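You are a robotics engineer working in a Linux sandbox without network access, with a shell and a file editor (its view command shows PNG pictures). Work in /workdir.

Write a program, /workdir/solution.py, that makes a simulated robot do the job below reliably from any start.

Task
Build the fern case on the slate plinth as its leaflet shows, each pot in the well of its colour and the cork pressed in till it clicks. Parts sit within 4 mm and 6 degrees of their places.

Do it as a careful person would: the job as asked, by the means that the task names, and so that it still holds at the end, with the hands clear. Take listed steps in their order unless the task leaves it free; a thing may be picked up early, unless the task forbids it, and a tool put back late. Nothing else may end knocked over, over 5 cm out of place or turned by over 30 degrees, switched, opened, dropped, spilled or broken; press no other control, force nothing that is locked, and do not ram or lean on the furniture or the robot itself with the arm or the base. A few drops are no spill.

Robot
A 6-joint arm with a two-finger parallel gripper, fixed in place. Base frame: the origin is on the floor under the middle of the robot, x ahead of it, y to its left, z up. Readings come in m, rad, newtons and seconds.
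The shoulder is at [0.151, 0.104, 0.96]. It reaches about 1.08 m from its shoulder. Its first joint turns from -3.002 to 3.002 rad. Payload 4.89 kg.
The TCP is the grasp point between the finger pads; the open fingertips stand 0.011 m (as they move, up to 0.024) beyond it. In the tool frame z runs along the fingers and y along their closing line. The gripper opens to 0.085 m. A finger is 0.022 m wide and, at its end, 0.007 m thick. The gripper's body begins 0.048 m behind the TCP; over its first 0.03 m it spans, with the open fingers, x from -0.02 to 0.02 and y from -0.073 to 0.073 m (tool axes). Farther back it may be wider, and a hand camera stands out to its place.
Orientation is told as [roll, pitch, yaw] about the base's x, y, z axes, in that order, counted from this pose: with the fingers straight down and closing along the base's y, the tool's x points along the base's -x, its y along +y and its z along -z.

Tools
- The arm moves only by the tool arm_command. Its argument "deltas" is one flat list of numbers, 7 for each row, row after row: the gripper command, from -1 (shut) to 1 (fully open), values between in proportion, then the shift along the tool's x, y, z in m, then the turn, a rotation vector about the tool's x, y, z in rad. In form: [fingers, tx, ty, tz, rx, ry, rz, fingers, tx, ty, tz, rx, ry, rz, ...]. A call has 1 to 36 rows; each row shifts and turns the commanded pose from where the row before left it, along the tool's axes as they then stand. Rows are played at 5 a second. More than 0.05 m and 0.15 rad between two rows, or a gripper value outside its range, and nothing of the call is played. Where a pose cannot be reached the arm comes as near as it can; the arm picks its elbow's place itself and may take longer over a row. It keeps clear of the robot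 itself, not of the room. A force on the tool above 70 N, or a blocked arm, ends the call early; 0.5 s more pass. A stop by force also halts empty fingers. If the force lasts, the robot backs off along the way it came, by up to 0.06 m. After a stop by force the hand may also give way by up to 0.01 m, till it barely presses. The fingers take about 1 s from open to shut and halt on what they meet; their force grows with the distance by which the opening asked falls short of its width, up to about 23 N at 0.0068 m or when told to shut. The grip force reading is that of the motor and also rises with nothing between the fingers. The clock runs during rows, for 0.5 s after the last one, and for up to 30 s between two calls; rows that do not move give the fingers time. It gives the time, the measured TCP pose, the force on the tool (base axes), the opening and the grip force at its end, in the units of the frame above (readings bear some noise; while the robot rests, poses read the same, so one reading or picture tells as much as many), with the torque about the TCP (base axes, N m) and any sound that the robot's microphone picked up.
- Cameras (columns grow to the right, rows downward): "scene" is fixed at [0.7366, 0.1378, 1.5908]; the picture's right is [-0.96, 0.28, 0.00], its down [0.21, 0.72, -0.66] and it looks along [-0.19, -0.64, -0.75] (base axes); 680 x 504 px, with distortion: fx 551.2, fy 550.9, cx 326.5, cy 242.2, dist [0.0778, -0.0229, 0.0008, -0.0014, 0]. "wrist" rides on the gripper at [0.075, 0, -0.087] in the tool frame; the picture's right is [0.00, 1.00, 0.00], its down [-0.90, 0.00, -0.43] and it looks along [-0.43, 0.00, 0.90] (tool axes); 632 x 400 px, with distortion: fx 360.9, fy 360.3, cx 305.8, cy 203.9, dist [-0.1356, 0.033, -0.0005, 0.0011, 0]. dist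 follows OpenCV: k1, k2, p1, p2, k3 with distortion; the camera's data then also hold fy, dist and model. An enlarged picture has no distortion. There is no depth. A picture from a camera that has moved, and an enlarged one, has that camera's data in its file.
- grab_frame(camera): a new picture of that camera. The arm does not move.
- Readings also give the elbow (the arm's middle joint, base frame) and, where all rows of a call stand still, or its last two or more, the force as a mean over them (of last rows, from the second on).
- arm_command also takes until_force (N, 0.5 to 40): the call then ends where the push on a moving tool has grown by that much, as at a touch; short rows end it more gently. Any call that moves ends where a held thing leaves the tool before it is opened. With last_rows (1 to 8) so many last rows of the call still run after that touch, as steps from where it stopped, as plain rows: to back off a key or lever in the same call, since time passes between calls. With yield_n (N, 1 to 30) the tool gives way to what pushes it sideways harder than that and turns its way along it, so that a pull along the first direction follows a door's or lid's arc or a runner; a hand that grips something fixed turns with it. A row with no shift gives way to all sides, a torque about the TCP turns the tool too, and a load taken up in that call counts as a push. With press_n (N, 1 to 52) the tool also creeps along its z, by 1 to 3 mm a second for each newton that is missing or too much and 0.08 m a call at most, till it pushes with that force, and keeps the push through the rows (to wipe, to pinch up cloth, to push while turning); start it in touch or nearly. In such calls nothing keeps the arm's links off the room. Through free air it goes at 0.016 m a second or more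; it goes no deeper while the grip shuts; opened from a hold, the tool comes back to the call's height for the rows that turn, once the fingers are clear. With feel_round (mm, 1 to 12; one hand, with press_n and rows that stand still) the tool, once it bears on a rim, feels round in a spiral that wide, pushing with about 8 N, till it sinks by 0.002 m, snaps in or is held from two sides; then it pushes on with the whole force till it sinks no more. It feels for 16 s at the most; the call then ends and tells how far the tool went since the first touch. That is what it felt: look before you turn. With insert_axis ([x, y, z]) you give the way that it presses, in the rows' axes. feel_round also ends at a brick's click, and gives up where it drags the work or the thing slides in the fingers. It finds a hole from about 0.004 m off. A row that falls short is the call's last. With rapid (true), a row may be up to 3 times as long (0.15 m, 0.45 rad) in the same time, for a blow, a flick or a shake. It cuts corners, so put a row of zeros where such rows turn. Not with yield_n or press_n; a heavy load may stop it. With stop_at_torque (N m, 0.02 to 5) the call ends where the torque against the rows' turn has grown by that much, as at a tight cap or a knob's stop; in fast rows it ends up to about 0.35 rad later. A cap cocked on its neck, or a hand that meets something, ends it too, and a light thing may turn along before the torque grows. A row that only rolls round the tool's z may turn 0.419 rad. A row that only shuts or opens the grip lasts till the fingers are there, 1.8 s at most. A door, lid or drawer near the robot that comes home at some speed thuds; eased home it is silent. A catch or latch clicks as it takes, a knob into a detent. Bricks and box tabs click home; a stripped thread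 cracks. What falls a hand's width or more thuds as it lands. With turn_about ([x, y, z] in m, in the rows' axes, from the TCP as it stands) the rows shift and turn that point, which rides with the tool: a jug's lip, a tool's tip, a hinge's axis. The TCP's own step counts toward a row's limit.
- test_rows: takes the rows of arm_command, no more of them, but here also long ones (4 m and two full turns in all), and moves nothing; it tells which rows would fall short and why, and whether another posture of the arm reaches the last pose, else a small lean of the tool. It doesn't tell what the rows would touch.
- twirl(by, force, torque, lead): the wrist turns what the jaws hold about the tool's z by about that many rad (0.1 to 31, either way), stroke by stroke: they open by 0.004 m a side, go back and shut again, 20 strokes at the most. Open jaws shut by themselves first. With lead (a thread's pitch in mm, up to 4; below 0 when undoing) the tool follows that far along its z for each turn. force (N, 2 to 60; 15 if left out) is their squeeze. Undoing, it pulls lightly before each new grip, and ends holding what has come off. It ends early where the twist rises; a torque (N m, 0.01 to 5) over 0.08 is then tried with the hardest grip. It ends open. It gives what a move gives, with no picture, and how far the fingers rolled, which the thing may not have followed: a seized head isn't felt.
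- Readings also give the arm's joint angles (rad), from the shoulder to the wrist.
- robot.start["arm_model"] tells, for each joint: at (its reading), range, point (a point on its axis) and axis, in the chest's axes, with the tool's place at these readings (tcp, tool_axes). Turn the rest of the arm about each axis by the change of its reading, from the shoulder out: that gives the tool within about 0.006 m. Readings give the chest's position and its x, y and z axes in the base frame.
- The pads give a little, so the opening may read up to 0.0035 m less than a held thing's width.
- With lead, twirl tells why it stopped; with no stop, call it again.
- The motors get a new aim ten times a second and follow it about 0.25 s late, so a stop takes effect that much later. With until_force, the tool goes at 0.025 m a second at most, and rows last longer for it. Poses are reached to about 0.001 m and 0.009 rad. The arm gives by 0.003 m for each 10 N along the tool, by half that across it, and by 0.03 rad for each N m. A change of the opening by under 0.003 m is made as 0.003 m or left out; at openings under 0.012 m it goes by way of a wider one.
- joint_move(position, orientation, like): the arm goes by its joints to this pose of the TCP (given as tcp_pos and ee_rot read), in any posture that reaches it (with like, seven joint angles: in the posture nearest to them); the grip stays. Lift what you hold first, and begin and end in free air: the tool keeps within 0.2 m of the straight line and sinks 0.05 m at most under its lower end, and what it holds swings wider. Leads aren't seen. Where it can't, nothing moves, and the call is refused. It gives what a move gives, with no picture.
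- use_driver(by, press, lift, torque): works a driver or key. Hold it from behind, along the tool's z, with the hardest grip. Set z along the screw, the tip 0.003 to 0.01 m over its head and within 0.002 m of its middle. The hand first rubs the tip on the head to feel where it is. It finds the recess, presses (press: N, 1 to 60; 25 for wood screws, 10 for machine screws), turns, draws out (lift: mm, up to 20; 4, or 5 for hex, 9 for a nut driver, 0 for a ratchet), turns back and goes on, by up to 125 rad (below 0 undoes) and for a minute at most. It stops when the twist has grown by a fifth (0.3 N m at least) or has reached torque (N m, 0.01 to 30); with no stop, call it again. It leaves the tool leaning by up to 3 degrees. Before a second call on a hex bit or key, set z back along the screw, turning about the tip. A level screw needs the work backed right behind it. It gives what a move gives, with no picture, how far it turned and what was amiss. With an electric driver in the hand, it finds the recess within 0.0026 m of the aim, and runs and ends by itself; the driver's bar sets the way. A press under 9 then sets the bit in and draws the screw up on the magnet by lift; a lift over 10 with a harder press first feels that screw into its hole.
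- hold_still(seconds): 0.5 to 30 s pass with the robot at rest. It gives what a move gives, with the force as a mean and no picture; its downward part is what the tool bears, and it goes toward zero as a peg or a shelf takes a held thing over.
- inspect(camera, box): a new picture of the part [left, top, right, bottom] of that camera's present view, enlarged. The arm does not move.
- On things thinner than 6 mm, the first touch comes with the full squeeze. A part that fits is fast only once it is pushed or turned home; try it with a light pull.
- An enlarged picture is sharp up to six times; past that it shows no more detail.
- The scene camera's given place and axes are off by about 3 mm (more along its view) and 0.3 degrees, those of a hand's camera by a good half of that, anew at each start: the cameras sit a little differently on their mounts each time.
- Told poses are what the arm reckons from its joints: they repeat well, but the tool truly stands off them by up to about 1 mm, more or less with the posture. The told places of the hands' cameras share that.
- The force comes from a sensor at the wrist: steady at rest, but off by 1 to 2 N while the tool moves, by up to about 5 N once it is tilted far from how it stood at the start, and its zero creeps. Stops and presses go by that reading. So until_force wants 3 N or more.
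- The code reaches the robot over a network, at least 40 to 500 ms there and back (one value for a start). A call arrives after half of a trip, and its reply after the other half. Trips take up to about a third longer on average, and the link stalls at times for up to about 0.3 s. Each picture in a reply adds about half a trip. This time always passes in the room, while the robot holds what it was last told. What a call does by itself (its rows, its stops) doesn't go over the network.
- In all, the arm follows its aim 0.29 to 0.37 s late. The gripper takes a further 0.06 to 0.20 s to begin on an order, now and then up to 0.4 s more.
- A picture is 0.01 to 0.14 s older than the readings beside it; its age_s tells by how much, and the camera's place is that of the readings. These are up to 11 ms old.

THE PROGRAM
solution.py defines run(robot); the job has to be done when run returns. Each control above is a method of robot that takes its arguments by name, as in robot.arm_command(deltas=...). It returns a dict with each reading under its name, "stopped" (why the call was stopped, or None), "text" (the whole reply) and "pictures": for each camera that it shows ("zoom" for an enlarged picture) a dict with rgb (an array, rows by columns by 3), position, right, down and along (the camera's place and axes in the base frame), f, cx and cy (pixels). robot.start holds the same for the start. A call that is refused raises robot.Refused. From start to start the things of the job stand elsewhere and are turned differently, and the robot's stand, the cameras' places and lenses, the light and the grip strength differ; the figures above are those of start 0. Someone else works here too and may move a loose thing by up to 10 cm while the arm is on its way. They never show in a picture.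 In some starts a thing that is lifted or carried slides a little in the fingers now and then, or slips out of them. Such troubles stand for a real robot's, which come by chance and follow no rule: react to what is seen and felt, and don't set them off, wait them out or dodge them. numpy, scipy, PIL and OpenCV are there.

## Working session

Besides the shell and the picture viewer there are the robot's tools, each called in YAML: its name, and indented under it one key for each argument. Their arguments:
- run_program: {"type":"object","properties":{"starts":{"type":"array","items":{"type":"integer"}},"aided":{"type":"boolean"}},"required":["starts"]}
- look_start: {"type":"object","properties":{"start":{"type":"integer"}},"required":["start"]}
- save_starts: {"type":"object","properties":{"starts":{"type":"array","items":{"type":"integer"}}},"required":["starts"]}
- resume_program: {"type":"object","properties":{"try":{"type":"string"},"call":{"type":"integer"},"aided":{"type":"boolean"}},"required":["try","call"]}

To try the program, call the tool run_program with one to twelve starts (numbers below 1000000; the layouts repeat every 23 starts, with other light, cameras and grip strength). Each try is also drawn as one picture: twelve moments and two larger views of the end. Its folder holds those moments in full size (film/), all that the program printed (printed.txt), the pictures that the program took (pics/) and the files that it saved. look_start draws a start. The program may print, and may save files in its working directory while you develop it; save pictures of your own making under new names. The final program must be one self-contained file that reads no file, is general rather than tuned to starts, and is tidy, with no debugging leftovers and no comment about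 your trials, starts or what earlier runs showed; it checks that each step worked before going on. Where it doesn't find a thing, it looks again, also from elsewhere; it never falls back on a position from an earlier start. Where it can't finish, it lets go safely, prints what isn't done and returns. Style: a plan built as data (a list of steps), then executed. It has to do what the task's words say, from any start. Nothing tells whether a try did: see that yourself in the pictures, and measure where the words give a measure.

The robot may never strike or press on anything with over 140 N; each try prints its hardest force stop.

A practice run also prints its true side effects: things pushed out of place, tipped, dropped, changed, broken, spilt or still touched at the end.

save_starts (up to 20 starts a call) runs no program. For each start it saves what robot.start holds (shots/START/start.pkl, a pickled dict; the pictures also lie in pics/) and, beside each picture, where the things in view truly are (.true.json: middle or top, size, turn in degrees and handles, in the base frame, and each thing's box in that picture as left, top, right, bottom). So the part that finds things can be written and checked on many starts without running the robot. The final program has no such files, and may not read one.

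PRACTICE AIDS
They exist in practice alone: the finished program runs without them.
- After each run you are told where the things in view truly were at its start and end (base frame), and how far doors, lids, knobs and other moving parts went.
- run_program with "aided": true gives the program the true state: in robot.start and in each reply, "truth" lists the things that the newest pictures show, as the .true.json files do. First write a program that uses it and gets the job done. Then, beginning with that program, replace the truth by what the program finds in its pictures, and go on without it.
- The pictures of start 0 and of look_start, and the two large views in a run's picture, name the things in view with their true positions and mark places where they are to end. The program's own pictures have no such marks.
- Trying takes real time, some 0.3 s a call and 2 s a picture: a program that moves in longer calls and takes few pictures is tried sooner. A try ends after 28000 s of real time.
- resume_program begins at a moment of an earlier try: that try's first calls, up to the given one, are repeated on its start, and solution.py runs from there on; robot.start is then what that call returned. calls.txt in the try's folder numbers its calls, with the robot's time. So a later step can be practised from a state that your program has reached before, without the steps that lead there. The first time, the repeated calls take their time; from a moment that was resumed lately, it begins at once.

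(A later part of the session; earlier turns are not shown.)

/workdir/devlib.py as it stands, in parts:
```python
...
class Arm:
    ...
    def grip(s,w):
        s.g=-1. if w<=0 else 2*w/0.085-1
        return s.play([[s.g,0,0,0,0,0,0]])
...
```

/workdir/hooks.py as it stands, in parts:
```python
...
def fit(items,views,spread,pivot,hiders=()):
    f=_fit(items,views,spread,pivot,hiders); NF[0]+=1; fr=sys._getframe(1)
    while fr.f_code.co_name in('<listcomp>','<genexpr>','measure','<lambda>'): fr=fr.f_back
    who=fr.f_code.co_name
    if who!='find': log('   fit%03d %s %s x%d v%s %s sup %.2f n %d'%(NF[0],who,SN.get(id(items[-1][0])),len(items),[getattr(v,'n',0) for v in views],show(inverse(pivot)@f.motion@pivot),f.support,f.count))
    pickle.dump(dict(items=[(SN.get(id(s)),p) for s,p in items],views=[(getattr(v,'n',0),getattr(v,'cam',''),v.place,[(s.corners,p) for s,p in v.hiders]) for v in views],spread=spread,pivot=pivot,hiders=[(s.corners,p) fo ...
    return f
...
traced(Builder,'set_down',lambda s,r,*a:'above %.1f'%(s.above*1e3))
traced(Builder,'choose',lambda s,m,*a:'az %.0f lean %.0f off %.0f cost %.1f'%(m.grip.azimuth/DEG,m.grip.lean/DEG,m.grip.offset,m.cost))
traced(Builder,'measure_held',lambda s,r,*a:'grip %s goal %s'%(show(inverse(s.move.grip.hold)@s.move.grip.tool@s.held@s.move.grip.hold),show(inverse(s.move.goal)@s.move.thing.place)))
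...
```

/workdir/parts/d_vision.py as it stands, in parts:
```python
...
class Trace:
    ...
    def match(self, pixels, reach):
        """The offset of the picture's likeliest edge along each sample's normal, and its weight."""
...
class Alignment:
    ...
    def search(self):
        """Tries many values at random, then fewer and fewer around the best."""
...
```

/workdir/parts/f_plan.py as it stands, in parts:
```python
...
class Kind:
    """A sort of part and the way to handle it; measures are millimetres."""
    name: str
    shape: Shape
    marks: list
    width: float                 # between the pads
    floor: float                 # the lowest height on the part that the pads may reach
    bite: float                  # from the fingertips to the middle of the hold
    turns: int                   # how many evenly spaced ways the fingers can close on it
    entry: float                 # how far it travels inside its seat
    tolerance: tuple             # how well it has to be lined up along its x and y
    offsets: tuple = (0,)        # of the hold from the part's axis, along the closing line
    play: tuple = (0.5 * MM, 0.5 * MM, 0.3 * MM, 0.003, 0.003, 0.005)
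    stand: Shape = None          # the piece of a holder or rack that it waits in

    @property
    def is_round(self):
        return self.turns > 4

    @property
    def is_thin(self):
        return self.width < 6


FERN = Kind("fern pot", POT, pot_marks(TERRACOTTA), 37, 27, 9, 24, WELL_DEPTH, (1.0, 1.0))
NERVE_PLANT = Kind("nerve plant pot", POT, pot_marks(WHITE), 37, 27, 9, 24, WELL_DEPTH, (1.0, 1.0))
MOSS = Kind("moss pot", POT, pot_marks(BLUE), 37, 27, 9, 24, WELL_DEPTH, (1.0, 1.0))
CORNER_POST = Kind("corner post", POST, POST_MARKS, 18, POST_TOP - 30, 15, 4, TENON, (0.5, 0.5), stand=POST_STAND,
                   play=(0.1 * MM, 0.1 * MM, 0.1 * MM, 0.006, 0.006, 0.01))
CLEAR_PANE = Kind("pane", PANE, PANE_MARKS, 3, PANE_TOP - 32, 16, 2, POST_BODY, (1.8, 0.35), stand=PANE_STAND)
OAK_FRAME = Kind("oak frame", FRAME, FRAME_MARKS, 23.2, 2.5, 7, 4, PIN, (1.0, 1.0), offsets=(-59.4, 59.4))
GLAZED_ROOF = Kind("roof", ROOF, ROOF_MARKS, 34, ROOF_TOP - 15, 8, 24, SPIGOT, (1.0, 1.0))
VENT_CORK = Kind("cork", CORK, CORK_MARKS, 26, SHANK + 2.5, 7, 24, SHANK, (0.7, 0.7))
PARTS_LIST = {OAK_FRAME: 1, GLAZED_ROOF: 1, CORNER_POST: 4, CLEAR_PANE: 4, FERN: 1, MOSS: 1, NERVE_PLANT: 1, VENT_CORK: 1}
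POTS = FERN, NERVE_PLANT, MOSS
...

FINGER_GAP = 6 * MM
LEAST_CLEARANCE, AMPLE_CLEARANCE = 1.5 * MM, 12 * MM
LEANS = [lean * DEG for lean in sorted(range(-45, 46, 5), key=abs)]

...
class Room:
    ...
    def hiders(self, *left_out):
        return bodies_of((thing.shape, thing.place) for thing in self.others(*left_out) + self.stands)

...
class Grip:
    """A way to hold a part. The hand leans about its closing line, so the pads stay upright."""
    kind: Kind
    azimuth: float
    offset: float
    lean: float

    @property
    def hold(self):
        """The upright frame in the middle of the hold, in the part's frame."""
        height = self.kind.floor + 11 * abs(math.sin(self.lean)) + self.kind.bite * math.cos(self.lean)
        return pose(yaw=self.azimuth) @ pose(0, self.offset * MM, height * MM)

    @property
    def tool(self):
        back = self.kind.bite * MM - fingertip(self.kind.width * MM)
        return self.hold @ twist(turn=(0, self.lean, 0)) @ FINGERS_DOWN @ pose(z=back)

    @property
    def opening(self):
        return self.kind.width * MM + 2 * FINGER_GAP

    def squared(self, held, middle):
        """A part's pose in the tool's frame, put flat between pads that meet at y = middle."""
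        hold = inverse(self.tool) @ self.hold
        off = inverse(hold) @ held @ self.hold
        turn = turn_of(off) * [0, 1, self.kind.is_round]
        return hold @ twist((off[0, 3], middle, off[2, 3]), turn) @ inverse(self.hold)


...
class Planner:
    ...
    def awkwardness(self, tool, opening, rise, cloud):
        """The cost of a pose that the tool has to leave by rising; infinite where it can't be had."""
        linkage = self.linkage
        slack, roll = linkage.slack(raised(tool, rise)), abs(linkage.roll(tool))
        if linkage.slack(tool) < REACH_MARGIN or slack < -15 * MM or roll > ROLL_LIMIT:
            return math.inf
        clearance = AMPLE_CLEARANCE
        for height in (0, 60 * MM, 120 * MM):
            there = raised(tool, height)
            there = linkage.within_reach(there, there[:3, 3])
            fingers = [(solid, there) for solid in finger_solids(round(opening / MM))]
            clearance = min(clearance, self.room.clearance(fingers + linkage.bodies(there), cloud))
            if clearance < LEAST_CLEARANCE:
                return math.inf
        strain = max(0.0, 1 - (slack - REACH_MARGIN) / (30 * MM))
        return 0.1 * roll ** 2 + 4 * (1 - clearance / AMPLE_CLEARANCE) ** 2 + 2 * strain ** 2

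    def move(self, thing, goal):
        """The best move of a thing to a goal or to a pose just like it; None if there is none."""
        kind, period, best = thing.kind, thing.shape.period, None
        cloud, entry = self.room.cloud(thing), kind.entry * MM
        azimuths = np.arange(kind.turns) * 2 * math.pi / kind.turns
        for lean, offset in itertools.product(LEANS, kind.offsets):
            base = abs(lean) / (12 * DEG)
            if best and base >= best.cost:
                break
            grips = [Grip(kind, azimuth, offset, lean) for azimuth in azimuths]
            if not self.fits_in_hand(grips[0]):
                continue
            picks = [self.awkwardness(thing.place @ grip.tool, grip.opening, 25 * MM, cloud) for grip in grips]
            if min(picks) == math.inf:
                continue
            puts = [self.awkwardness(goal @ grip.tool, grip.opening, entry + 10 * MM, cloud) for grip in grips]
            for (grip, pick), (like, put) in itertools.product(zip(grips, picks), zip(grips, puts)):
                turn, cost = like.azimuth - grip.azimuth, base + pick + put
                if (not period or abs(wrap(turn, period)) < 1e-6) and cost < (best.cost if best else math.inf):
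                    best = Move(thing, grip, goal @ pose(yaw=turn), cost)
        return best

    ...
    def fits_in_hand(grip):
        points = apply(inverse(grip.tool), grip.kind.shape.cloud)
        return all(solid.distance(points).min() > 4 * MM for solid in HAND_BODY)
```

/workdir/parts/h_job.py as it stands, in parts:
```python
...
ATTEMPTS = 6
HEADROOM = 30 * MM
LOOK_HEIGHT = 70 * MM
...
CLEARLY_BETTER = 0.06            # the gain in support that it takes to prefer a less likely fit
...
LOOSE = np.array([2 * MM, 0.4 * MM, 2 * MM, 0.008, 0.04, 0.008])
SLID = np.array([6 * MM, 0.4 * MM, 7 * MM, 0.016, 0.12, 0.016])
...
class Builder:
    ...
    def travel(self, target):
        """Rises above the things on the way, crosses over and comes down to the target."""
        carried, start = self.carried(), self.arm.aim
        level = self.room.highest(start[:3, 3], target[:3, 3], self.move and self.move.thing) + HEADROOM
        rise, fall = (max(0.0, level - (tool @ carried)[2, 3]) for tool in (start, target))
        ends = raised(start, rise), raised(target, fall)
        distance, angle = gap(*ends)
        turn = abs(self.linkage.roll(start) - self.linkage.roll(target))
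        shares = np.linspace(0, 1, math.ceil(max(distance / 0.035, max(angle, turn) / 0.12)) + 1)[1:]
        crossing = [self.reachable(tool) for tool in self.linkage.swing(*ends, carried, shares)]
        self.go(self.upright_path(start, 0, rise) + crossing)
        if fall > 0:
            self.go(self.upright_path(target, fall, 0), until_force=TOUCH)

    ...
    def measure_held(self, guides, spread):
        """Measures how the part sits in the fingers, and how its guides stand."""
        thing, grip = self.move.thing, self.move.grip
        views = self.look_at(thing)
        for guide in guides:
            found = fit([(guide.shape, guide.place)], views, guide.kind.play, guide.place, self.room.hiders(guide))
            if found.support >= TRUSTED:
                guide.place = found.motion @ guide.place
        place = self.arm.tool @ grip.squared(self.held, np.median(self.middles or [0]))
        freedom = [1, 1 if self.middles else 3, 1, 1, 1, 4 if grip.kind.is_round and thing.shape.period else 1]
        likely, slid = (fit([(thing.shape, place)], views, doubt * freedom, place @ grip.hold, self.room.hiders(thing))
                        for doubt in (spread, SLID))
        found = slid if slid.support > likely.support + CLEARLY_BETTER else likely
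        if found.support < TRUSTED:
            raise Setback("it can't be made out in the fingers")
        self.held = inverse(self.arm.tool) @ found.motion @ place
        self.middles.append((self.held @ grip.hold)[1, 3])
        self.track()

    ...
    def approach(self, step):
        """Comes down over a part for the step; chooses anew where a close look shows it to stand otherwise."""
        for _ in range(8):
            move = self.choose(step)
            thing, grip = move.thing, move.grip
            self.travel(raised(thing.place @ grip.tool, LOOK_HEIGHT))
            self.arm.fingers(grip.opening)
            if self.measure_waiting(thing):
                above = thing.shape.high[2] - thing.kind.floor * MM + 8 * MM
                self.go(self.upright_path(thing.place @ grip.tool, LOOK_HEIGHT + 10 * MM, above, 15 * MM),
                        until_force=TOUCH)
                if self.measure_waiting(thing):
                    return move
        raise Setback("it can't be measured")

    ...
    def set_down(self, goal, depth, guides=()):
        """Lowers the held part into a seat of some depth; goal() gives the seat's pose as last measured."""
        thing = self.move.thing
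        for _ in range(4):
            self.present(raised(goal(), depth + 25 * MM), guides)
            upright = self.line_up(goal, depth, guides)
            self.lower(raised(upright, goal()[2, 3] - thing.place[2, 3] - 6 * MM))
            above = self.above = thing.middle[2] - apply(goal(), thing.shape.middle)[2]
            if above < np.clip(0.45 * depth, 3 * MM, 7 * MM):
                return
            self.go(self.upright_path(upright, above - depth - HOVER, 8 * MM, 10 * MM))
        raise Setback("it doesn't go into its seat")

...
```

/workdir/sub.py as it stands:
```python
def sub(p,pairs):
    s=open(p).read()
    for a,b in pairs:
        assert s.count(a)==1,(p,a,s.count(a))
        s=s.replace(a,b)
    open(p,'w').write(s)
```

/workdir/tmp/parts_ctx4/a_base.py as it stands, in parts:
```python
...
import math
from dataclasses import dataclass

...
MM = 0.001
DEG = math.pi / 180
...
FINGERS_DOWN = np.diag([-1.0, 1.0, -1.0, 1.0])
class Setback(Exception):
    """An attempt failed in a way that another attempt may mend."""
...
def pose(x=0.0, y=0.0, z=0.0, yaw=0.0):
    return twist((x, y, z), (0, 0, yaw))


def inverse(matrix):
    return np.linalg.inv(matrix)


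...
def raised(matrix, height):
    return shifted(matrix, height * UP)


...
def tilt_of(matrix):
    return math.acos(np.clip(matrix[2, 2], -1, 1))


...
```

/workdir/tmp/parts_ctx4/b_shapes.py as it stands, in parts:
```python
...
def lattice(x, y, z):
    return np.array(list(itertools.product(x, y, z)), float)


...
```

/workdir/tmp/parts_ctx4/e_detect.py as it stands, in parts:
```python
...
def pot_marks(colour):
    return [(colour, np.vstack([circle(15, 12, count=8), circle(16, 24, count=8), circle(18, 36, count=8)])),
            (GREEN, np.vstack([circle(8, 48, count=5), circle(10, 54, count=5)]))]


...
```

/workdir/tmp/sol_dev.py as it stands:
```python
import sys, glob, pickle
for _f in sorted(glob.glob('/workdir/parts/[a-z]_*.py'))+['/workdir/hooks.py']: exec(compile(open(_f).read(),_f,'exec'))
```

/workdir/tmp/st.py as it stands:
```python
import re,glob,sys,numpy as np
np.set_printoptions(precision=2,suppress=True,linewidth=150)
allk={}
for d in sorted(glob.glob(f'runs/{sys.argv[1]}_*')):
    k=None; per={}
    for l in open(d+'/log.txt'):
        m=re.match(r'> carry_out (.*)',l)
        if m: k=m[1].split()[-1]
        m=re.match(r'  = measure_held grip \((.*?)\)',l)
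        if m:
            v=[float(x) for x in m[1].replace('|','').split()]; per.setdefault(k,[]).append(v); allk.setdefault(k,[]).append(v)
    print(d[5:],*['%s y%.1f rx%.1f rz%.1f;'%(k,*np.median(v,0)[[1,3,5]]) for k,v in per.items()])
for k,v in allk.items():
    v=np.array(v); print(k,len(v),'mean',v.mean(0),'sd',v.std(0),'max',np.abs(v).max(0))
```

```bash
cd /workdir/runs; grep -v "cand\|still_there\|look_at\|held POST" 016_start69/log.txt | grep -B12 -A3 "SETBACK in carry" | cut -c1-190; echo; grep "stock" 016_start69/log.txt | tail -5; echo ======; grep -v "cand\|still_there\|look_at\|held POST" 016_start77/log.txt | grep -B12 -A6 "SETBACK in carry" | cut -c1-190
```

```text
 c269 arm n2 {'until_force': 6.0} t566 p[0.8022, -0.2815, 0.921] r[0.0, 0.002, -0.847] F[-0.4, 0.9, -0.1] T[-0.13, -0.03, 0.0] w0.0148  
 c270 arm n1  t567 p[0.8022, -0.2815, 0.9211] r[0.0, 0.002, -0.847] F[-0.4, 0.7, 0.0] T[-0.11, -0.04, 0.01] w0.0148  
   fit324 measure_waiting PANE x1 v[271] (0.54 -0.93 0.00 | 0.00 0.00 0.26) sup 0.87 n 108
 c272 arm n4 {'until_force': 6.0} t571 p[0.802, -0.2828, 0.8916] r[0.0, 0.002, -0.847] F[-0.4, 0.7, 0.7] T[-0.13, -0.05, 0.01] w0.0148  
   fit325 measure_waiting PANE x1 v[273] (-0.08 -0.04 0.00 | 0.00 0.00 -0.20) sup 0.91 n 100
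> pick 
 c274 arm n9 {'until_force': 6.0} t574 p[0.8017, -0.2826, 0.8509] r[0.002, -0.007, -0.846] F[-0.3, 1.1, 0.8] T[-0.15, -0.03, 0.01] w0.0148  
 c275 arm n1  t576 p[0.8018, -0.2826, 0.8511] r[0.004, -0.007, -0.846] F[-0.5, 1.4, 0.8] T[-0.16, -0.11, 0.01] w0.0032  
 c276 arm n3  t578 p[0.802, -0.2826, 0.8808] r[0.002, -0.007, -0.846] F[0.0, 1.0, -1.2] T[-0.14, 0.01, -0.02] w0.0032  
> set_down   
 c277 arm n14  t580 p[0.8016, -0.2821, 0.9925] r[0.004, -0.009, -0.846] F[-0.8, 0.2, -0.7] T[-0.02, -0.09, -0.03] w0.0000 stopped in row 4: the held thing left the tool; the commande 
  SETBACK in set_down it slipped out of the fingers
  SETBACK in carry_out it slipped out of the fingers
> recover
 c278 arm n5  t582 p[0.8016, -0.2822, 1.0624] r[0.002, -0.007, -0.846] F[-0.4, 0.3, -0.9] T[-0.05, -0.06, -0.02] w0.0000  
> carry_out front pane

      stock oak frame 0.3861 -0.5392 0.7484 yaw 44.0 tilt 0
      stock roof 0.5169 -0.7158 0.7804 yaw 29.9 tilt 0
      stock pane 0.8352 -0.2519 0.8034 yaw 131.6 tilt 0
      stock cork 0.3541 -0.8748 0.7532 yaw 0.0 tilt 0
      stock pane 0.8019 -0.2807 0.8034 yaw 131.1 tilt 0
======
 c239 arm n1  t404 p[0.8445, -0.1909, 0.9206] r[-0.005, 0.002, -1.033] F[-0.1, 0.0, 0.7] T[0.01, -0.05, 0.0] w0.0148  
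   fit292 measure_waiting PANE x1 v[240] (0.13 0.92 0.00 | 0.00 0.00 -0.02) sup 0.84 n 112
 c241 arm n4 {'until_force': 6.0} t406 p[0.8445, -0.1908, 0.8914] r[0.004, -0.003, -1.051] F[0.0, -0.3, 0.6] T[0.04, -0.02, 0.01] w0.0148  
   fit293 measure_waiting PANE x1 v[242] (0.11 -0.12 0.00 | 0.00 0.00 -0.01) sup 0.85 n 120
> pick 
 c243 arm n9 {'until_force': 6.0} t409 p[0.8448, -0.1908, 0.8506] r[0.0, 0.009, -1.051] F[-0.2, -0.4, 0.6] T[0.01, -0.03, 0.0] w0.0148  
 c244 arm n1  t410 p[0.8443, -0.1908, 0.8505] r[-0.002, 0.005, -1.046] F[-1.5, -1.2, 0.4] T[0.06, 0.09, 0.09] w0.0032  
 c245 arm n3  t412 p[0.8449, -0.1909, 0.8806] r[0.004, 0.004, -1.047] F[0.5, 0.2, -0.2] T[0.0, -0.03, 0.0] w0.0032  
> set_down   
 c246 arm n23  t417 p[0.7632, -0.4183, 1.0255] r[0.002, 0.001, 0.658] F[-0.2, 0.0, 0.0] T[-0.01, -0.06, -0.02] w0.0032  
 c247 arm n2 {'until_force': 6.0} t419 p[0.7632, -0.4184, 1.0114] r[0.002, 0.0, 0.658] F[0.0, -0.4, 1.2] T[0.06, -0.02, 0.01] w0.0032 stopped in row 2: the force on the tool changed by as mu
  SETBACK in set_down the arm was stopped in row 2: the force on the tool changed by as much as was asked; the commanded pose now lies on the row's line, as far along as the tool got
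  SETBACK in carry_out the arm was stopped in row 2: the force on the tool changed by as much as was asked; the commanded pose now lies on the row's line, as far along as the tool got
> recover
> put_back
> set_down  
 c248 arm n15  t422 p[0.8451, -0.1903, 1.0265] r[-0.004, 0.005, -0.548] F[-0.3, 0.1, 0.0] T[-0.02, -0.06, 0.01] w0.0032  
 c249 arm n6 {'until_force': 6.0} t429 p[0.8444, -0.1903, 0.8954] r[-0.004, 0.005, -0.548] F[-0.2, -0.3, 0.9] T[0.03, -0.07, 0.01] w0.0032 stopped in row 6: the force on the tool changed by 
  SETBACK in set_down the arm was stopped in row 6: the force on the tool changed by as much as was asked; the commanded pose now lies on the row's line, as far along as the tool got
--
  = choose az 270 lean 0 off 59 cost 0.0
 c352 arm n15  t593 p[0.4705, -0.3433, 0.9482] r[0.003, -0.004, -0.81] F[0.2, -0.4, -0.3] T[0.07, 0.02, -0.03] w0.0148  
 c353 arm n5 {'until_force': 6.0} t598 p[0.4706, -0.3438, 0.837] r[0.002, -0.003, -0.808] F[0.1, -0.5, 0.6] T[0.06, -0.02, 0.0] w0.0148  
 c354 arm n1  t600 p[0.4706, -0.3438, 0.8371] r[0.002, -0.003, -0.808] F[-0.2, -0.4, 0.8] T[0.05, -0.06, 0.01] w0.0348  
   fit386 measure_waiting FRAME x1 v[355] (0.62 -0.37 0.00 | 0.00 0.00 -0.03) sup 0.69 n 204
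 c356 arm n5 {'until_force': 6.0} t603 p[0.4725, -0.3438, 0.7876] r[-0.004, 0.003, -0.817] F[-0.2, -0.4, 0.5] T[0.05, -0.05, -0.01] w0.0348  
   fit387 measure_waiting FRAME x1 v[357] (0.20 0.25 0.00 | 0.00 0.00 -0.13) sup 0.67 n 156
> pick 
 c358 arm n5 {'until_force': 6.0} t605 p[0.4723, -0.3436, 0.7675] r[0.001, 0.0, -0.808] F[-0.2, -0.2, 0.4] T[0.0, -0.04, -0.01] w0.0348  
 c359 arm n1  t606 p[0.4723, -0.3435, 0.7677] r[0.001, -0.002, -0.808] F[0.0, -0.1, 0.3] T[0.04, 0.01, -0.02] w0.0229  
 c360 arm n3  t608 p[0.4724, -0.3432, 0.7975] r[-0.002, 0.003, -0.808] F[-0.7, -0.5, -0.4] T[0.07, -0.14, -0.03] w0.0000 stopped in row 3: the held thing left the tool; the commande 
  SETBACK in pick it slipped out of the fingers
  SETBACK in carry_out it slipped out of the fingers
> recover
 c361 arm n5  t610 p[0.4722, -0.3429, 0.8676] r[-0.002, 0.003, -0.808] F[-0.6, -0.3, 0.0] T[0.03, -0.1, -0.01] w0.0000  
> carry_out oak frame
> take_stock
> survey
 c362 arm n14  t613 p[0.4719, -0.342, 1.1001] r[-0.002, 0.003, -0.808] F[-0.3, -0.4, -0.9] T[0.07, -0.04, -0.02] w0.0000  
```

```bash
cd /workdir/runs; grep -v "cand\|still_there\|look_at\|held POST" 016_start77/log.txt | grep -A24 "c249 " | cut -c1-190; cd ..; python3 tmp/st.py 016; grep -h "= measure_held" runs/016*/log.txt | awk '{z=$6+0; if (z<-3||z>3) print}' | head -20
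```

```text
 c249 arm n6 {'until_force': 6.0} t429 p[0.8444, -0.1903, 0.8954] r[-0.004, 0.005, -0.548] F[-0.2, -0.3, 0.9] T[0.03, -0.07, 0.01] w0.0032 stopped in row 6: the force on the tool changed by 
  SETBACK in set_down the arm was stopped in row 6: the force on the tool changed by as much as was asked; the commanded pose now lies on the row's line, as far along as the tool got
 c250 arm n11  t432 p[0.8443, -0.1912, 1.0208] r[-0.005, 0.005, -1.046] F[-0.6, -0.2, -0.2] T[0.04, -0.09, -0.01] w0.0032  
 c251 arm n6 {'until_force': 6.0} t437 p[0.8441, -0.1912, 0.9002] r[-0.005, 0.005, -1.044] F[-0.1, -0.1, 0.1] T[0.01, -0.03, -0.01] w0.0032  
 c252 arm n16 {'until_force': 6.0} t440 p[0.8448, -0.1908, 0.8774] r[-0.005, 0.004, -1.044] F[0.3, -0.2, 1.1] T[0.05, -0.03, -0.01] w0.0032 stopped in row 9: the force on the tool changed by
> release
 c253 arm n1  t442 p[0.8447, -0.1908, 0.8774] r[-0.005, 0.004, -1.044] F[-0.1, -0.3, 1.0] T[0.04, -0.02, -0.01] w0.0148  
 c254 arm n5  t443 p[0.8446, -0.1906, 0.9473] r[-0.005, 0.004, -1.044] F[-0.2, 0.2, -0.1] T[-0.05, -0.05, -0.03] w0.0148  
> carry_out left pane
> take_stock
> survey
 c255 arm n10  t446 p[0.8435, -0.1914, 1.0989] r[-0.005, 0.004, -1.044] F[-0.1, -0.1, -0.3] T[0.01, -0.03, -0.03] w0.0148  
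 c256 arm n1  t448 p[0.8435, -0.1913, 1.0988] r[-0.005, 0.004, -1.044] F[-0.2, 0.0, -0.4] T[0.0, -0.05, -0.03] w0.0847  
 c257 arm n12  t451 p[0.4968, -0.1011, 1.1588] r[0.009, -0.005, -0.231] F[-0.1, -0.3, 0.2] T[0.05, -0.04, -0.02] w0.0847  
 c260 arm n5  t453 p[0.4497, -0.2258, 1.1609] r[-0.005, -0.002, -0.52] F[-0.2, 0.2, 0.2] T[-0.03, -0.04, -0.02] w0.0847  
 c262 arm n5  t455 p[0.3654, -0.3299, 1.1597] r[0.0, 0.002, -0.831] F[0.0, 0.1, 0.3] T[-0.03, -0.03, -0.01] w0.0847  
 c264 arm n7  t458 p[0.4956, -0.4706, 1.1586] r[-0.002, 0.005, -0.829] F[-0.3, -0.2, 0.3] T[0.01, -0.06, -0.02] w0.0847  
 c267 arm n7  t460 p[0.6135, -0.3207, 1.1598] r[-0.002, 0.003, -0.518] F[-0.2, -0.4, 0.3] T[0.07, -0.06, -0.02] w0.0847  
 c269 arm n7  t462 p[0.6846, -0.1424, 1.16] r[-0.002, 0.0, -0.227] F[-0.3, -0.4, 0.8] T[0.04, -0.08, -0.02] w0.0847  
  = take_stock 
      stock oak frame 0.4279 -0.3841 0.7484 yaw 43.5 tilt 0
      stock roof 0.5481 -0.5562 0.7804 yaw 45.6 tilt 0
      stock pane 0.8443 -0.1907 0.8303 yaw 120.3 tilt 0
      stock pane 0.9202 -0.1468 0.8034 yaw 120.5 tilt 0
      stock pane 0.8819 -0.1691 0.8034 yaw 120.3 tilt 0
016_start1 pot y-0.7 rx-0.1 rz-0.0; post y-0.6 rx0.1 rz0.0; pane y-0.6 rx0.0 rz0.1; frame y-0.8 rx-0.2 rz-0.1; roof y-0.6 rx-0.2 rz0.0; cork y-0.6 rx-0.1 rz-0.1;
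016_start4 pot y-1.1 rx0.0 rz0.1; post y-0.9 rx0.2 rz-0.0; pane y-1.1 rx0.1 rz0.0; frame y-1.0 rx0.2 rz0.0; roof y-1.1 rx-0.1 rz-0.0; cork y-1.0 rx-0.0 rz-0.0;
016_start69 pot y-1.0 rx0.1 rz0.0; post y-0.9 rx-0.0 rz-0.1; pane y-0.9 rx0.1 rz0.2; frame y-1.1 rx0.0 rz0.0; roof y-1.0 rx0.1 rz0.1; cork y-1.0 rx-0.1 rz-0.0;
016_start70 pot y0.3 rx-0.1 rz0.2; post y0.2 rx-0.1 rz0.1; pane y0.3 rx0.1 rz0.3; frame y0.2 rx0.2 rz0.1; roof y0.3 rx0.1 rz0.1; cork y0.3 rx0.0 rz0.2;
016_start77 pot y1.9 rx-0.0 rz0.0; post y2.2 rx-0.4 rz-0.0; pane y2.0 rx-0.1 rz-0.3; frame y2.2 rx-0.1 rz0.0; roof y1.9 rx-0.2 rz-0.0; cork y2.2 rx-0.1 rz-0.1;
016_start78 pot y-0.5 rx0.0 rz0.0; post y-0.5 rx0.1 rz-0.1; pane y-0.4 rx-0.0 rz-0.2; frame y-0.7 rx-0.2 rz-0.2; roof y-0.5 rx0.0 rz0.2; cork y-0.5 rx-0.1 rz0.1;
016_start79 pot y-0.7 rx0.1 rz0.0; post y-0.7 rx0.1 rz0.0; pane y-0.8 rx0.1 rz-0.1; frame y-0.9 rx0.5 rz0.1; roof y-0.5 rx0.2 rz0.1; cork y-0.6 rx-0.1 rz0.2;
016_start80 pot y-0.2 rx-0.1 rz0.0; post y-0.0 rx-0.2 rz-0.2; pane y-0.1 rx-0.1 rz-0.4; frame y-0.4 rx-0.4 rz-0.1; roof y-0.2 rx-0.1 rz-0.1; cork y-0.3 rx0.0 rz-0.3;
pot 49 mean [-0.16 -0.25 -0.27 -0.01 -0.07  0.03] sd [0.38 0.93 0.64 0.21 0.21 0.2 ] max [1.2  2.08 1.94 0.71 0.64 0.42]
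post 92 mean [-0.65 -0.11 -0.08 -0.06 -0.13 -0.05] sd [0.46 1.05 5.2  0.31 0.3  0.1 ] max [ 1.65  2.34 24.08  1.08  1.37  0.4 ]
pane 114 mean [-0.32 -0.2  -2.72  0.03 -0.08 -0.03] sd [0.96 0.93 6.94 0.18 0.24 0.23] max [ 3.11  2.16 26.15  0.71  0.58  0.46]
frame 18 mean [-0.36 -0.01 -0.18 -0.01  0.   -0.02] sd [0.86 1.25 0.94 0.25 0.21 0.11] max [1.92 2.31 2.22 0.53 0.35 0.25]
roof 17 mean [ 0.21 -0.17 -0.94 -0.03  0.17  0.06] sd [0.28 0.89 2.27 0.14 0.26 0.09] max [0.74 1.93 6.52 0.23 0.47 0.22]
cork 16 mean [ 0.08 -0.19 -0.03 -0.06 -0.29 -0.  ] sd [0.4  0.98 0.61 0.07 0.42 0.17] max [0.93 2.19 1.42 0.21 0.99 0.32]
  = measure_held grip (-0.22 -0.64 -3.01 | -0.04 -0.19 0.01) goal (0.38 0.90 133.02 | 0.19 -0.04 0.30)
  = measure_held grip (-0.24 -0.60 -3.06 | -0.02 -0.20 0.03) goal (-0.29 0.49 115.04 | 0.16 -0.06 -0.18)
  = measure_held grip (-0.61 -1.19 -3.68 | -0.17 -0.37 -0.07) goal (0.98 -0.02 131.69 | -0.01 0.10 -28.74)
  = measure_held grip (-0.46 -1.20 -3.93 | -0.06 -0.40 -0.03) goal (1.35 0.74 115.17 | -0.19 -0.08 -0.41)
  = measure_held grip (-0.37 -1.16 -4.09 | -0.00 -0.52 -0.01) goal (0.40 0.67 115.15 | -0.11 -0.02 -0.03)
  = measure_held grip (0.84 -0.96 -24.53 | 0.66 0.21 -0.05) goal (-0.25 0.39 110.79 | -0.50 -0.06 -0.07)
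  = measure_held grip (0.81 -0.93 -24.66 | 0.60 0.32 -0.04) goal (-0.41 0.10 115.01 | -0.08 0.09 -0.58)
  = measure_held grip (0.88 -1.01 -24.69 | 0.49 0.25 -0.06) goal (-0.03 -0.10 115.17 | -0.17 0.01 -0.12)
  = measure_held grip (-0.61 -0.88 -4.17 | 0.08 -0.05 0.13) goal (-0.07 0.54 131.91 | -0.04 0.09 28.98)
  = measure_held grip (-0.61 -0.96 -3.97 | 0.00 -0.00 0.13) goal (-0.35 0.07 115.54 | 0.09 0.15 -0.12)
  = measure_held grip (-0.62 -0.93 -3.94 | -0.02 -0.06 0.16) goal (0.21 1.05 115.08 | 0.14 -0.09 -0.29)
  = measure_held grip (-0.59 -0.89 -4.04 | 0.01 -0.10 0.18) goal (0.41 0.17 115.07 | -0.23 -0.07 -0.18)
  = measure_held grip (-1.40 -0.89 -10.94 | 0.11 -0.58 0.15) goal (-0.58 1.26 126.24 | -0.21 0.83 28.62)
  = measure_held grip (-0.87 -0.87 -10.92 | 0.26 -0.55 0.26) goal (-0.33 -0.22 115.14 | -0.35 -0.21 0.03)
  = measure_held grip (-0.79 -0.89 -11.07 | 0.26 -0.49 0.23) goal (-0.14 -0.42 115.07 | -0.26 -0.05 -0.35)
  = measure_held grip (-0.77 -0.90 -11.14 | 0.11 -0.51 0.20) goal (0.11 -0.30 115.14 | -0.12 -0.08 -0.34)
  = measure_held grip (-0.79 -0.88 -11.20 | 0.28 -0.44 0.20) goal (0.53 -0.23 115.32 | -0.23 0.04 -0.22)
  = measure_held grip (-0.75 -0.94 -11.24 | 0.09 -0.48 0.15) goal (0.19 1.06 114.57 | 0.47 -0.00 -0.33)
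  = measure_held grip (-0.72 -0.91 -11.10 | 0.21 -0.47 0.16) goal (0.18 0.00 115.36 | -0.22 -0.13 -0.03)
  = measure_held grip (-1.29 2.11 3.03 | -0.48 -0.31 -0.11) goal (0.12 0.24 20.56 | -0.24 -0.03 -0.25)
```

```bash
cd /workdir; cat > tmp/sl.py <<'E'
import re,glob,sys,numpy as np
for d in sorted(sum((glob.glob(f'runs/{r}_*') for r in sys.argv[1:]),[])):
    k=None; seq=[]; out=[]
    def flush():
        if seq:
            v=np.array(seq)
            if np.abs(v[:,2]).max()>2.5 or np.abs(v[:,4]).max()>2 or np.abs(v[:,0]).max()>3.2: out.append('%s z%s ry%.0f x%.0f'%(k,[round(z) for z in v[:4,2]],v[-1,4],v[-1,0]))
        seq.clear()
    for l in open(d+'/log.txt'):
        m=re.match(r'> (carry_out|insert) (.*)',l)
        if m: flush(); k=m[2].strip()
        m=re.match(r'  = measure_held grip \((.*?)\)',l)
        if m: seq.append([float(x) for x in m[1].replace('|','').split()])
        if 'left the tool' in l and l.startswith(' c'): out.append('OUT '+k+' '+re.search(r'row \d+',l)[0])
    flush(); print(d[5:],'; '.join(out))
E
python3 tmp/sl.py 011 012 013 015 016
```

```text
011_start1 front pane z[-2, -3] ry0 x-0; oak frame z[-4, -4] ry1 x0; OUT roof row 5
011_start2 
011_start3 
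011_start4 OUT right pane row 4
012_start10 left pane z[2, 2, 3, 2] ry-0 x-2
012_start11 left pane z[-20, -20, -20, -20] ry-0 x-2; roof z[-4, -4] ry0 x0
012_start25 back pane z[-3, -2, -2, -2] ry-0 x1
012_start5 
012_start6 moss pot z[0, 0] ry-5 x-1
012_start7 
012_start8 
012_start9 Traceback (most recent call last):
  File "/workdir/tmp/sl.py", line 9, in <module>
    for l in open(d+'/log.txt'):
             ~~~~^^^^^^^^^^^^^^
FileNotFoundError: [Errno 2] No such file or directory: 'runs/013_start23/log.txt'
```

```bash
cd /workdir; python3 tmp/sl.py 015 016; grep -v "cand\|still_there\|look_at" runs/016_start77/log.txt | grep -B14 -A3 "grip (.* -2[0-9]\.[0-9]* |" | grep -v "POST x1" | cut -c1-170 | head -40
```

```text
015_start69 back left post z[-3, -3] ry-1 x-1; back pane z[-5, -5] ry0 x-1; right pane z[-3, -3, -3, -3] ry1 x-2; right pane z[-20, -23, -23] ry0 x3
015_start70 back pane z[2, 2, 3, 3] ry-1 x-6; back pane z[-4, -6, -6] ry-2 x-1; back pane z[2, 3, 3] ry-1 x-4; front pane z[1, 1, 2] ry-0 x-3
015_start72 
015_start73 
015_start74 nerve plant pot z[-3, -3] ry0 x-0; back pane z[-5, -5, -7] ry-0 x-1
015_start75 
015_start76 left pane z[0, 0, 0, 0] ry0 x3
015_start94 roof z[-5, -5] ry0 x0
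016_start1 front pane z[-3, -3] ry-0 x-0
016_start4 left pane z[-4, -4, -4] ry-1 x-0; right pane z[-25, -25, -25] ry0 x1
016_start69 back pane z[-4, -4, -4, -4] ry-0 x-1; OUT front pane row 4; front pane z[-11, -11, -11, -11] ry-0 x-1; roof z[-2, -3] ry-0 x0
016_start70 
016_start77 back left post z[3, 3, 3] ry-0 x-1; left pane z[-26, -26, -26, -26] ry-0 x3; OUT oak frame row 3
016_start78 left pane z[-5, -5, -5, -5] ry-0 x-1
016_start79 back right post z[-3, -24, -24, -24] ry1 x-1; roof z[-7, -6] ry-0 x-0
016_start80 
 c278 arm n4 {'until_force': 6.0} t475 p[0.8436, -0.1867, 0.9177] r[-0.01, -0.001, -1.051] F[-0.4, -0.1, 0.5] T[0.0, -0.09, -0.01] w0.0151  
   fit303 measure_waiting PANE x1 v[279] (-0.31 0.75 0.00 | 0.00 0.00 -0.07) sup 0.77 n 161
> pick 
 c280 arm n8 {'until_force': 6.0} t478 p[0.8427, -0.1867, 0.878] r[-0.005, 0.005, -1.051] F[-0.2, -0.6, 0.7] T[0.08, -0.04, -0.02] w0.0151  
 c281 arm n1  t479 p[0.8428, -0.1867, 0.8779] r[-0.005, 0.005, -1.051] F[-0.4, -0.1, 0.7] T[0.04, -0.11, 0.01] w0.0032  
 c282 arm n3  t480 p[0.843, -0.1868, 0.908] r[-0.005, 0.005, -1.051] F[-0.8, 0.0, -0.7] T[0.01, -0.14, -0.04] w0.0032  
> set_down   
 c283 arm n22  t486 p[0.7645, -0.4174, 1.0264] r[0.0, 0.007, 0.667] F[-0.3, 0.5, 0.1] T[-0.07, -0.05, -0.02] w0.0032  
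 c284 arm n2 {'until_force': 6.0} t487 p[0.7642, -0.4179, 1.0095] r[0.0, 0.007, 0.665] F[-0.6, -0.3, 0.2] T[0.05, -0.1, -0.01] w0.0032  
> measure_held  
   fit308 measure_held PANE x1 v[285, 286] (3.88 -0.23 -2.00 | -0.62 -0.21 -0.37) sup 0.45 n 256
   fit309 measure_held PANE x1 v[285, 286] (4.04 -0.39 -26.27 | -0.71 -0.12 -0.35) sup 0.86 n 252
  = measure_held grip (3.03 1.70 -25.84 | -0.71 -0.46 -0.35) goal (-5.05 0.78 109.55 | 0.65 0.03 -0.44)
> line_up   
 c287 arm n2 {'until_force': 6.0} t490 p[0.7622, -0.4201, 1.0149] r[0.014, 0.009, 0.665] F[0.0, -0.4, -0.9] T[0.06, -0.02, -0.03] w0.0032  
> measure_held  
   fit314 measure_held PANE x1 v[288, 289] (0.02 -0.30 -0.16 | -0.57 -0.06 -0.27) sup 0.84 n 260
   fit315 measure_held PANE x1 v[288, 289] (0.00 -0.35 -0.22 | -0.64 -0.03 -0.32) sup 0.84 n 261
  = measure_held grip (3.05 1.78 -26.00 | -0.57 -0.51 -0.27) goal (-1.98 -0.66 114.83 | -0.23 -0.04 -0.36)
 c290 arm n6 {'until_force': 6.0} t493 p[0.7612, -0.4214, 1.0147] r[0.009, 0.011, 0.67] F[-0.5, -0.6, 0.2] T[0.11, -0.1, -0.03] w0.0032  
> measure_held  
   fit320 measure_held PANE x1 v[291, 292] (0.06 -0.28 0.02 | -0.56 0.00 -0.26) sup 0.83 n 265
   fit321 measure_held PANE x1 v[291, 292] (0.04 -0.32 -0.03 | -0.61 0.03 -0.31) sup 0.83 n 266
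  = measure_held grip (3.11 1.80 -25.97 | -0.56 -0.51 -0.27) goal (-0.13 0.56 114.85 | 0.01 -0.12 -0.03)
 c293 arm n6 {'until_force': 6.0} t496 p[0.7611, -0.4214, 1.0152] r[0.009, 0.007, 0.676] F[-0.2, -0.3, 0.0] T[0.05, -0.06, -0.02] w0.0032  
> measure_held  
   fit326 measure_held PANE x1 v[294, 295] (-0.03 -0.23 -0.15 | -0.52 0.01 -0.25) sup 0.84 n 265
   fit327 measure_held PANE x1 v[294, 295] (-0.05 -0.27 -0.21 | -0.57 0.03 -0.30) sup 0.84 n 266
  = measure_held grip (3.08 1.84 -26.13 | -0.52 -0.50 -0.26) goal (-0.37 0.07 115.38 | -0.03 0.08 0.27)
 c296 arm n6 {'until_force': 6.0} t499 p[0.7608, -0.4214, 1.0147] r[0.011, 0.007, 0.676] F[-0.1, -0.1, -0.2] T[0.02, -0.05, -0.01] w0.0032  
> measure_held  
   fit332 measure_held PANE x1 v[297, 298] (-0.01 -0.24 -0.03 | -0.49 0.00 -0.28) sup 0.82 n 265
   fit333 measure_held PANE x1 v[297, 298] (-0.02 -0.29 -0.08 | -0.54 0.02 -0.33) sup 0.82 n 266
  = measure_held grip (3.07 1.82 -26.15 | -0.49 -0.50 -0.29) goal (-0.02 -0.36 114.91 | -0.17 0.05 0.20)
  = line_up [9.0000e-02 1.2000e-01 1.1496e+02]
 c299 arm n31 {'until_force': 6.0} t508 p[0.7596, -0.421, 0.9006] r[0.01, 0.005, 0.675] F[-0.2, -0.3, 1.1] T[0.02, -0.1, 0.0] w0.0032 stopped in row 31: the force on the 
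  = set_down above 0.5
```

```bash
cd /workdir; grep -v "cand\|still_there\|look_at" runs/016_start79/log.txt | grep -A45 "carry_out back right post" | grep "measure_held\|stopped" | cut -c1-170 | head -14; python3 - <<'E'
from sub import sub
sub('parts/f_plan.py',[
('''    floor: float                 # the lowest height on the part that the pads may reach
    bite: float ''','''    holds: tuple                 # where the pads may hold: across and along their line, and how far down
    bite: float '''),
('''    offsets: tuple = (0,)        # of the hold from the part's axis, along the closing line
''',''),
('''FERN = Kind("fern pot", POT, pot_marks(TERRACOTTA), 37, 27, 9, 24, WELL_DEPTH, (1.0, 1.0))
NERVE_PLANT = Kind("nerve plant pot", POT, pot_marks(WHITE), 37, 27, 9, 24, WELL_DEPTH, (1.0, 1.0))
MOSS = Kind("moss pot", POT, pot_marks(BLUE), 37, 27, 9, 24, WELL_DEPTH, (1.0, 1.0))
CORNER_POST = Kind("corner post", POST, POST_MARKS, 18, POST_TOP - 30, 15, 4, TENON, (0.5, 0.5), stand=POST_STAND,
                   play=(0.1 * MM, 0.1 * MM, 0.1 * MM, 0.006, 0.006, 0.01))
CLEAR_PANE = Kind("pane", PANE, PANE_MARKS, 3, PANE_TOP - 32, 16, 2, POST_BODY, (1.8, 0.35), stand=PANE_STAND)
OAK_FRAME = Kind("oak frame", FRAME, FRAME_MARKS, 23.2, 2.5, 7, 4, PIN, (1.0, 1.0), offsets=(-59.4, 59.4))
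GLAZED_ROOF = Kind("roof", ROOF, ROOF_MARKS, 34, ROOF_TOP - 15, 8, 24, SPIGOT, (1.0, 1.0))
VENT_CORK = Kind("cork", CORK, CORK_MARKS, 26, SHANK + 2.5, 7, 24, SHANK, (0.7, 0.7))
''','''def pot(name, colour):
    return Kind(name, POT, pot_marks(colour), 37, lattice((0, -3, 3), [0], [27]), 9, 24, WELL_DEPTH, (1.0, 1.0))


FERN, NERVE_PLANT, MOSS = pot("fern pot", TERRACOTTA), pot("nerve plant pot", WHITE), pot("moss pot", BLUE)
CORNER_POST = Kind("corner post", POST, POST_MARKS, 18, lattice((0, -12, 12), [0], (POST_TOP - 50, POST_TOP - 32)),
                   15, 4, TENON, (0.5, 0.5), stand=POST_STAND, play=(0.1 * MM, 0.1 * MM, 0.1 * MM, 0.006, 0.006, 0.01))
CLEAR_PANE = Kind("pane", PANE, PANE_MARKS, 3, lattice([0], [0], (PANE_TOP - 50, PANE_TOP - 32)),
                  18, 2, POST_BODY, (1.8, 0.35), stand=PANE_STAND)
OAK_FRAME = Kind("oak frame", FRAME, FRAME_MARKS, 23.2, lattice([0], (-59.4, 59.4), [2.5]), 7, 4, PIN, (1.0, 1.0))
GLAZED_ROOF = Kind("roof", ROOF, ROOF_MARKS, 34, lattice([0], [0], [ROOF_TOP - 15]), 8, 24, SPIGOT, (1.0, 1.0))
VENT_CORK = Kind("cork", CORK, CORK_MARKS, 26, lattice((0, -3, 3), [0], [SHANK + 2.5]), 7, 24, SHANK, (0.7, 0.7))
'''),
('FINGER_GAP = 6 * MM','FINGER_GAP = 5 * MM'),
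('''LEANS = [lean * DEG for lean in sorted(range(-45, 46, 5), key=abs)]''','''LEANS = np.arange(-55, 56, 5) * DEG
STEEPEST = 56 * DEG'''),
('''    offset: float
    lean: float
''','''    lean: float
    across: float
    along: float
    floor: float

    @property
    def cost(self):
        """Upright, central and deep grips are the best."""
        return abs(self.lean) / (12 * DEG) + abs(self.across) / 3 + (self.floor - self.kind.holds[:, 2].min()) / 6

    @property
    def depth(self):
        """How far the part could slide down and still be held."""
        return min(self.kind.shape.high[2] - self.floor * MM, 50 * MM)
'''),
('''        height = self.kind.floor + 11''','''        height = self.floor + 11'''),
('''pose(0, self.offset * MM, height * MM)''','''pose(self.across * MM, self.along * MM, height * MM)'''),
('''        linkage = self.linkage
        slack, roll''','''        linkage = self.linkage
        if tilt_of(tool @ FINGERS_DOWN) > STEEPEST:
            return math.inf
        slack, roll'''),
('''        for lean, offset in itertools.product(LEANS, kind.offsets):
            base = abs(lean) / (12 * DEG)
            if best and base >= best.cost:
                break
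            grips = [Grip(kind, azimuth, offset, lean) for azimuth in azimuths]
            if not self.fits_in_hand(grips[0]):
                continue
''','''        manners = [Grip(kind, 0.0, lean, *hold) for lean in LEANS for hold in kind.holds]
        for manner in filter(self.fits_in_hand, sorted(manners, key=lambda grip: grip.cost)):
            if best and manner.cost >= best.cost:
                break
            grips = [replace(manner, azimuth=azimuth) for azimuth in azimuths]
'''),
('''grip.azimuth, base + pick + put''','''grip.azimuth, manner.cost + pick + put'''),
])
sub('parts/a_base.py',[('import dataclass','import dataclass, replace')])
sub('parts/h_job.py',[
('HEADROOM = 30 * MM','HEADROOM = 20 * MM'),
('''self.move and self.move.thing) + HEADROOM
''','''self.move and self.move.thing)
        level += HEADROOM + (self.move.grip.depth if self.move else 10 * MM)
'''),
('''        likely, slid = (fit([(thing.shape, place)], views, doubt * freedom, place @ grip.hold, self.room.hiders(thing))
                        for doubt in (spread, SLID))
        found = slid if slid.support > likely.support + CLEARLY_BETTER else likely
        if found.support < TRUSTED:
            raise Setback("it can't be made out in the fingers")
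        self.held = inverse(self.arm.tool) @ found.motion @ place
''','''        slides = np.arange(0, grip.depth if spread is LOOSE else MM, 10 * MM)
        guesses = [(place, spread, CLEARLY_BETTER), *((raised(place, -slide), SLID, 0) for slide in slides)]
        fits = [(fit([(thing.shape, guess)], views, doubt * freedom, guess @ grip.hold, self.room.hiders(thing)),
                 guess, favour) for guess, doubt, favour in guesses]
        found, place, _ = max(fits, key=lambda entry: entry[0].support + entry[2])
        if found.support < TRUSTED:
            raise Setback("it can't be made out in the fingers")
        self.held = inverse(self.arm.tool) @ found.motion @ place
'''),
('''thing.shape.high[2] - thing.kind.floor * MM + 8 * MM''','''thing.shape.high[2] - grip.floor * MM + 8 * MM'''),
('''raised(goal(), depth + 25 * MM), guides)''','''raised(goal(), depth + max(25 * MM, self.move.grip.depth)), guides)'''),
])
sub('hooks.py',[("""'az %.0f lean %.0f off %.0f cost %.1f'%(m.grip.azimuth/DEG,m.grip.lean/DEG,m.grip.offset,m.cost)""","""'az %.0f lean %.0f hold %.0f %.0f %.0f cost %.1f'%(m.grip.azimuth/DEG,m.grip.lean/DEG,m.grip.across,m.grip.along,m.grip.floor,m.cost)""")])
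E
ls tmp/*.py; cat sv.py | head -30
```

```text
> measure_held  
   fit207 measure_held POST x1 v[160, 161] (0.41 -0.08 -1.26 | -0.41 1.14 -0.01) sup 0.58 n 231
   fit208 measure_held POST x1 v[160, 161] (-0.25 -0.06 -12.85 | -0.60 0.43 -0.08) sup 0.54 n 281
  = measure_held grip (0.32 -0.75 -2.66 | -0.41 1.37 -0.01) goal (-3.00 -0.61 41.35 | 1.06 0.22 0.19)
 c162 arm n2 {'until_force': 6.0} t315 p[0.5541, -0.5451, 0.9191] r[0.005, -0.005, -1.276] F[1.1, 0.4, 0.6] T[-0.02, 0.11, -0.02] w0.0179 stopped in row 1: the force on t
> measure_held  
   fit211 measure_held POST x1 v[164, 165] (1.23 -0.32 -2.76 | -0.23 2.60 0.10) sup 0.58 n 234
   fit212 measure_held POST x1 v[164, 165] (-0.34 -0.30 -21.29 | -1.08 -0.88 -0.09) sup 0.75 n 310
  = measure_held grip (-0.53 -0.97 -23.94 | -1.08 0.49 -0.07) goal (-4.32 -0.91 32.45 | 0.19 0.90 0.12)
> measure_held  
   fit215 measure_held POST x1 v[167, 168] (0.04 -0.23 -0.04 | -1.02 0.10 0.01) sup 0.78 n 234
   fit216 measure_held POST x1 v[167, 168] (0.09 -0.20 -0.12 | -1.07 0.10 0.04) sup 0.78 n 233
  = measure_held grip (-0.49 -0.91 -23.98 | -1.02 0.59 0.02) goal (0.80 0.47 20.77 | 0.01 -0.16 -0.32)
> measure_held  
tmp/c1.py
tmp/c2.py
tmp/c3.py
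tmp/c4.py
tmp/ev.py
tmp/m1.py
tmp/m2.py
tmp/pp.py
tmp/q1.py
tmp/q2.py
tmp/sl.py
tmp/sol_aided.py
tmp/sol_dev.py
tmp/st.py
tmp/t1.py
tmp/t2.py
tmp/t3.py
tmp/t4.py
tmp/t5.py
tmp/t6.py
tmp/t7.py
tmp/t8.py
tmp/t9.py
tmp/w1.py
tmp/w2.py
# dev: survey datasets (runs/013_*)
exec(open('/workdir/dv.py').read())
STARTS=[23,24,48,26,27,28,29,30,31,32,33,34]
def survey(s):
    d=pickle.load(open(f'/workdir/runs/013_start{s}/survey.pkl','rb')); L=Linkage(d['start']); vs=[]; truth=[]
    for cam,p,tool,op,tr in d['data']:
        hid=[(x,tool) for x in finger_solids(round(op/MM))]
        vs.append(View(p,place_of(p),hid+(L.bodies(tool) if cam=='scene' else [])))
        for t in tr+d['start']['truth']:
            if not any(t['name']==u['name'] and np.linalg.norm(np.subtract(t['centre'],u['centre']))<.01 for u in truth): truth.append(t)
    return vs,truth,L
```

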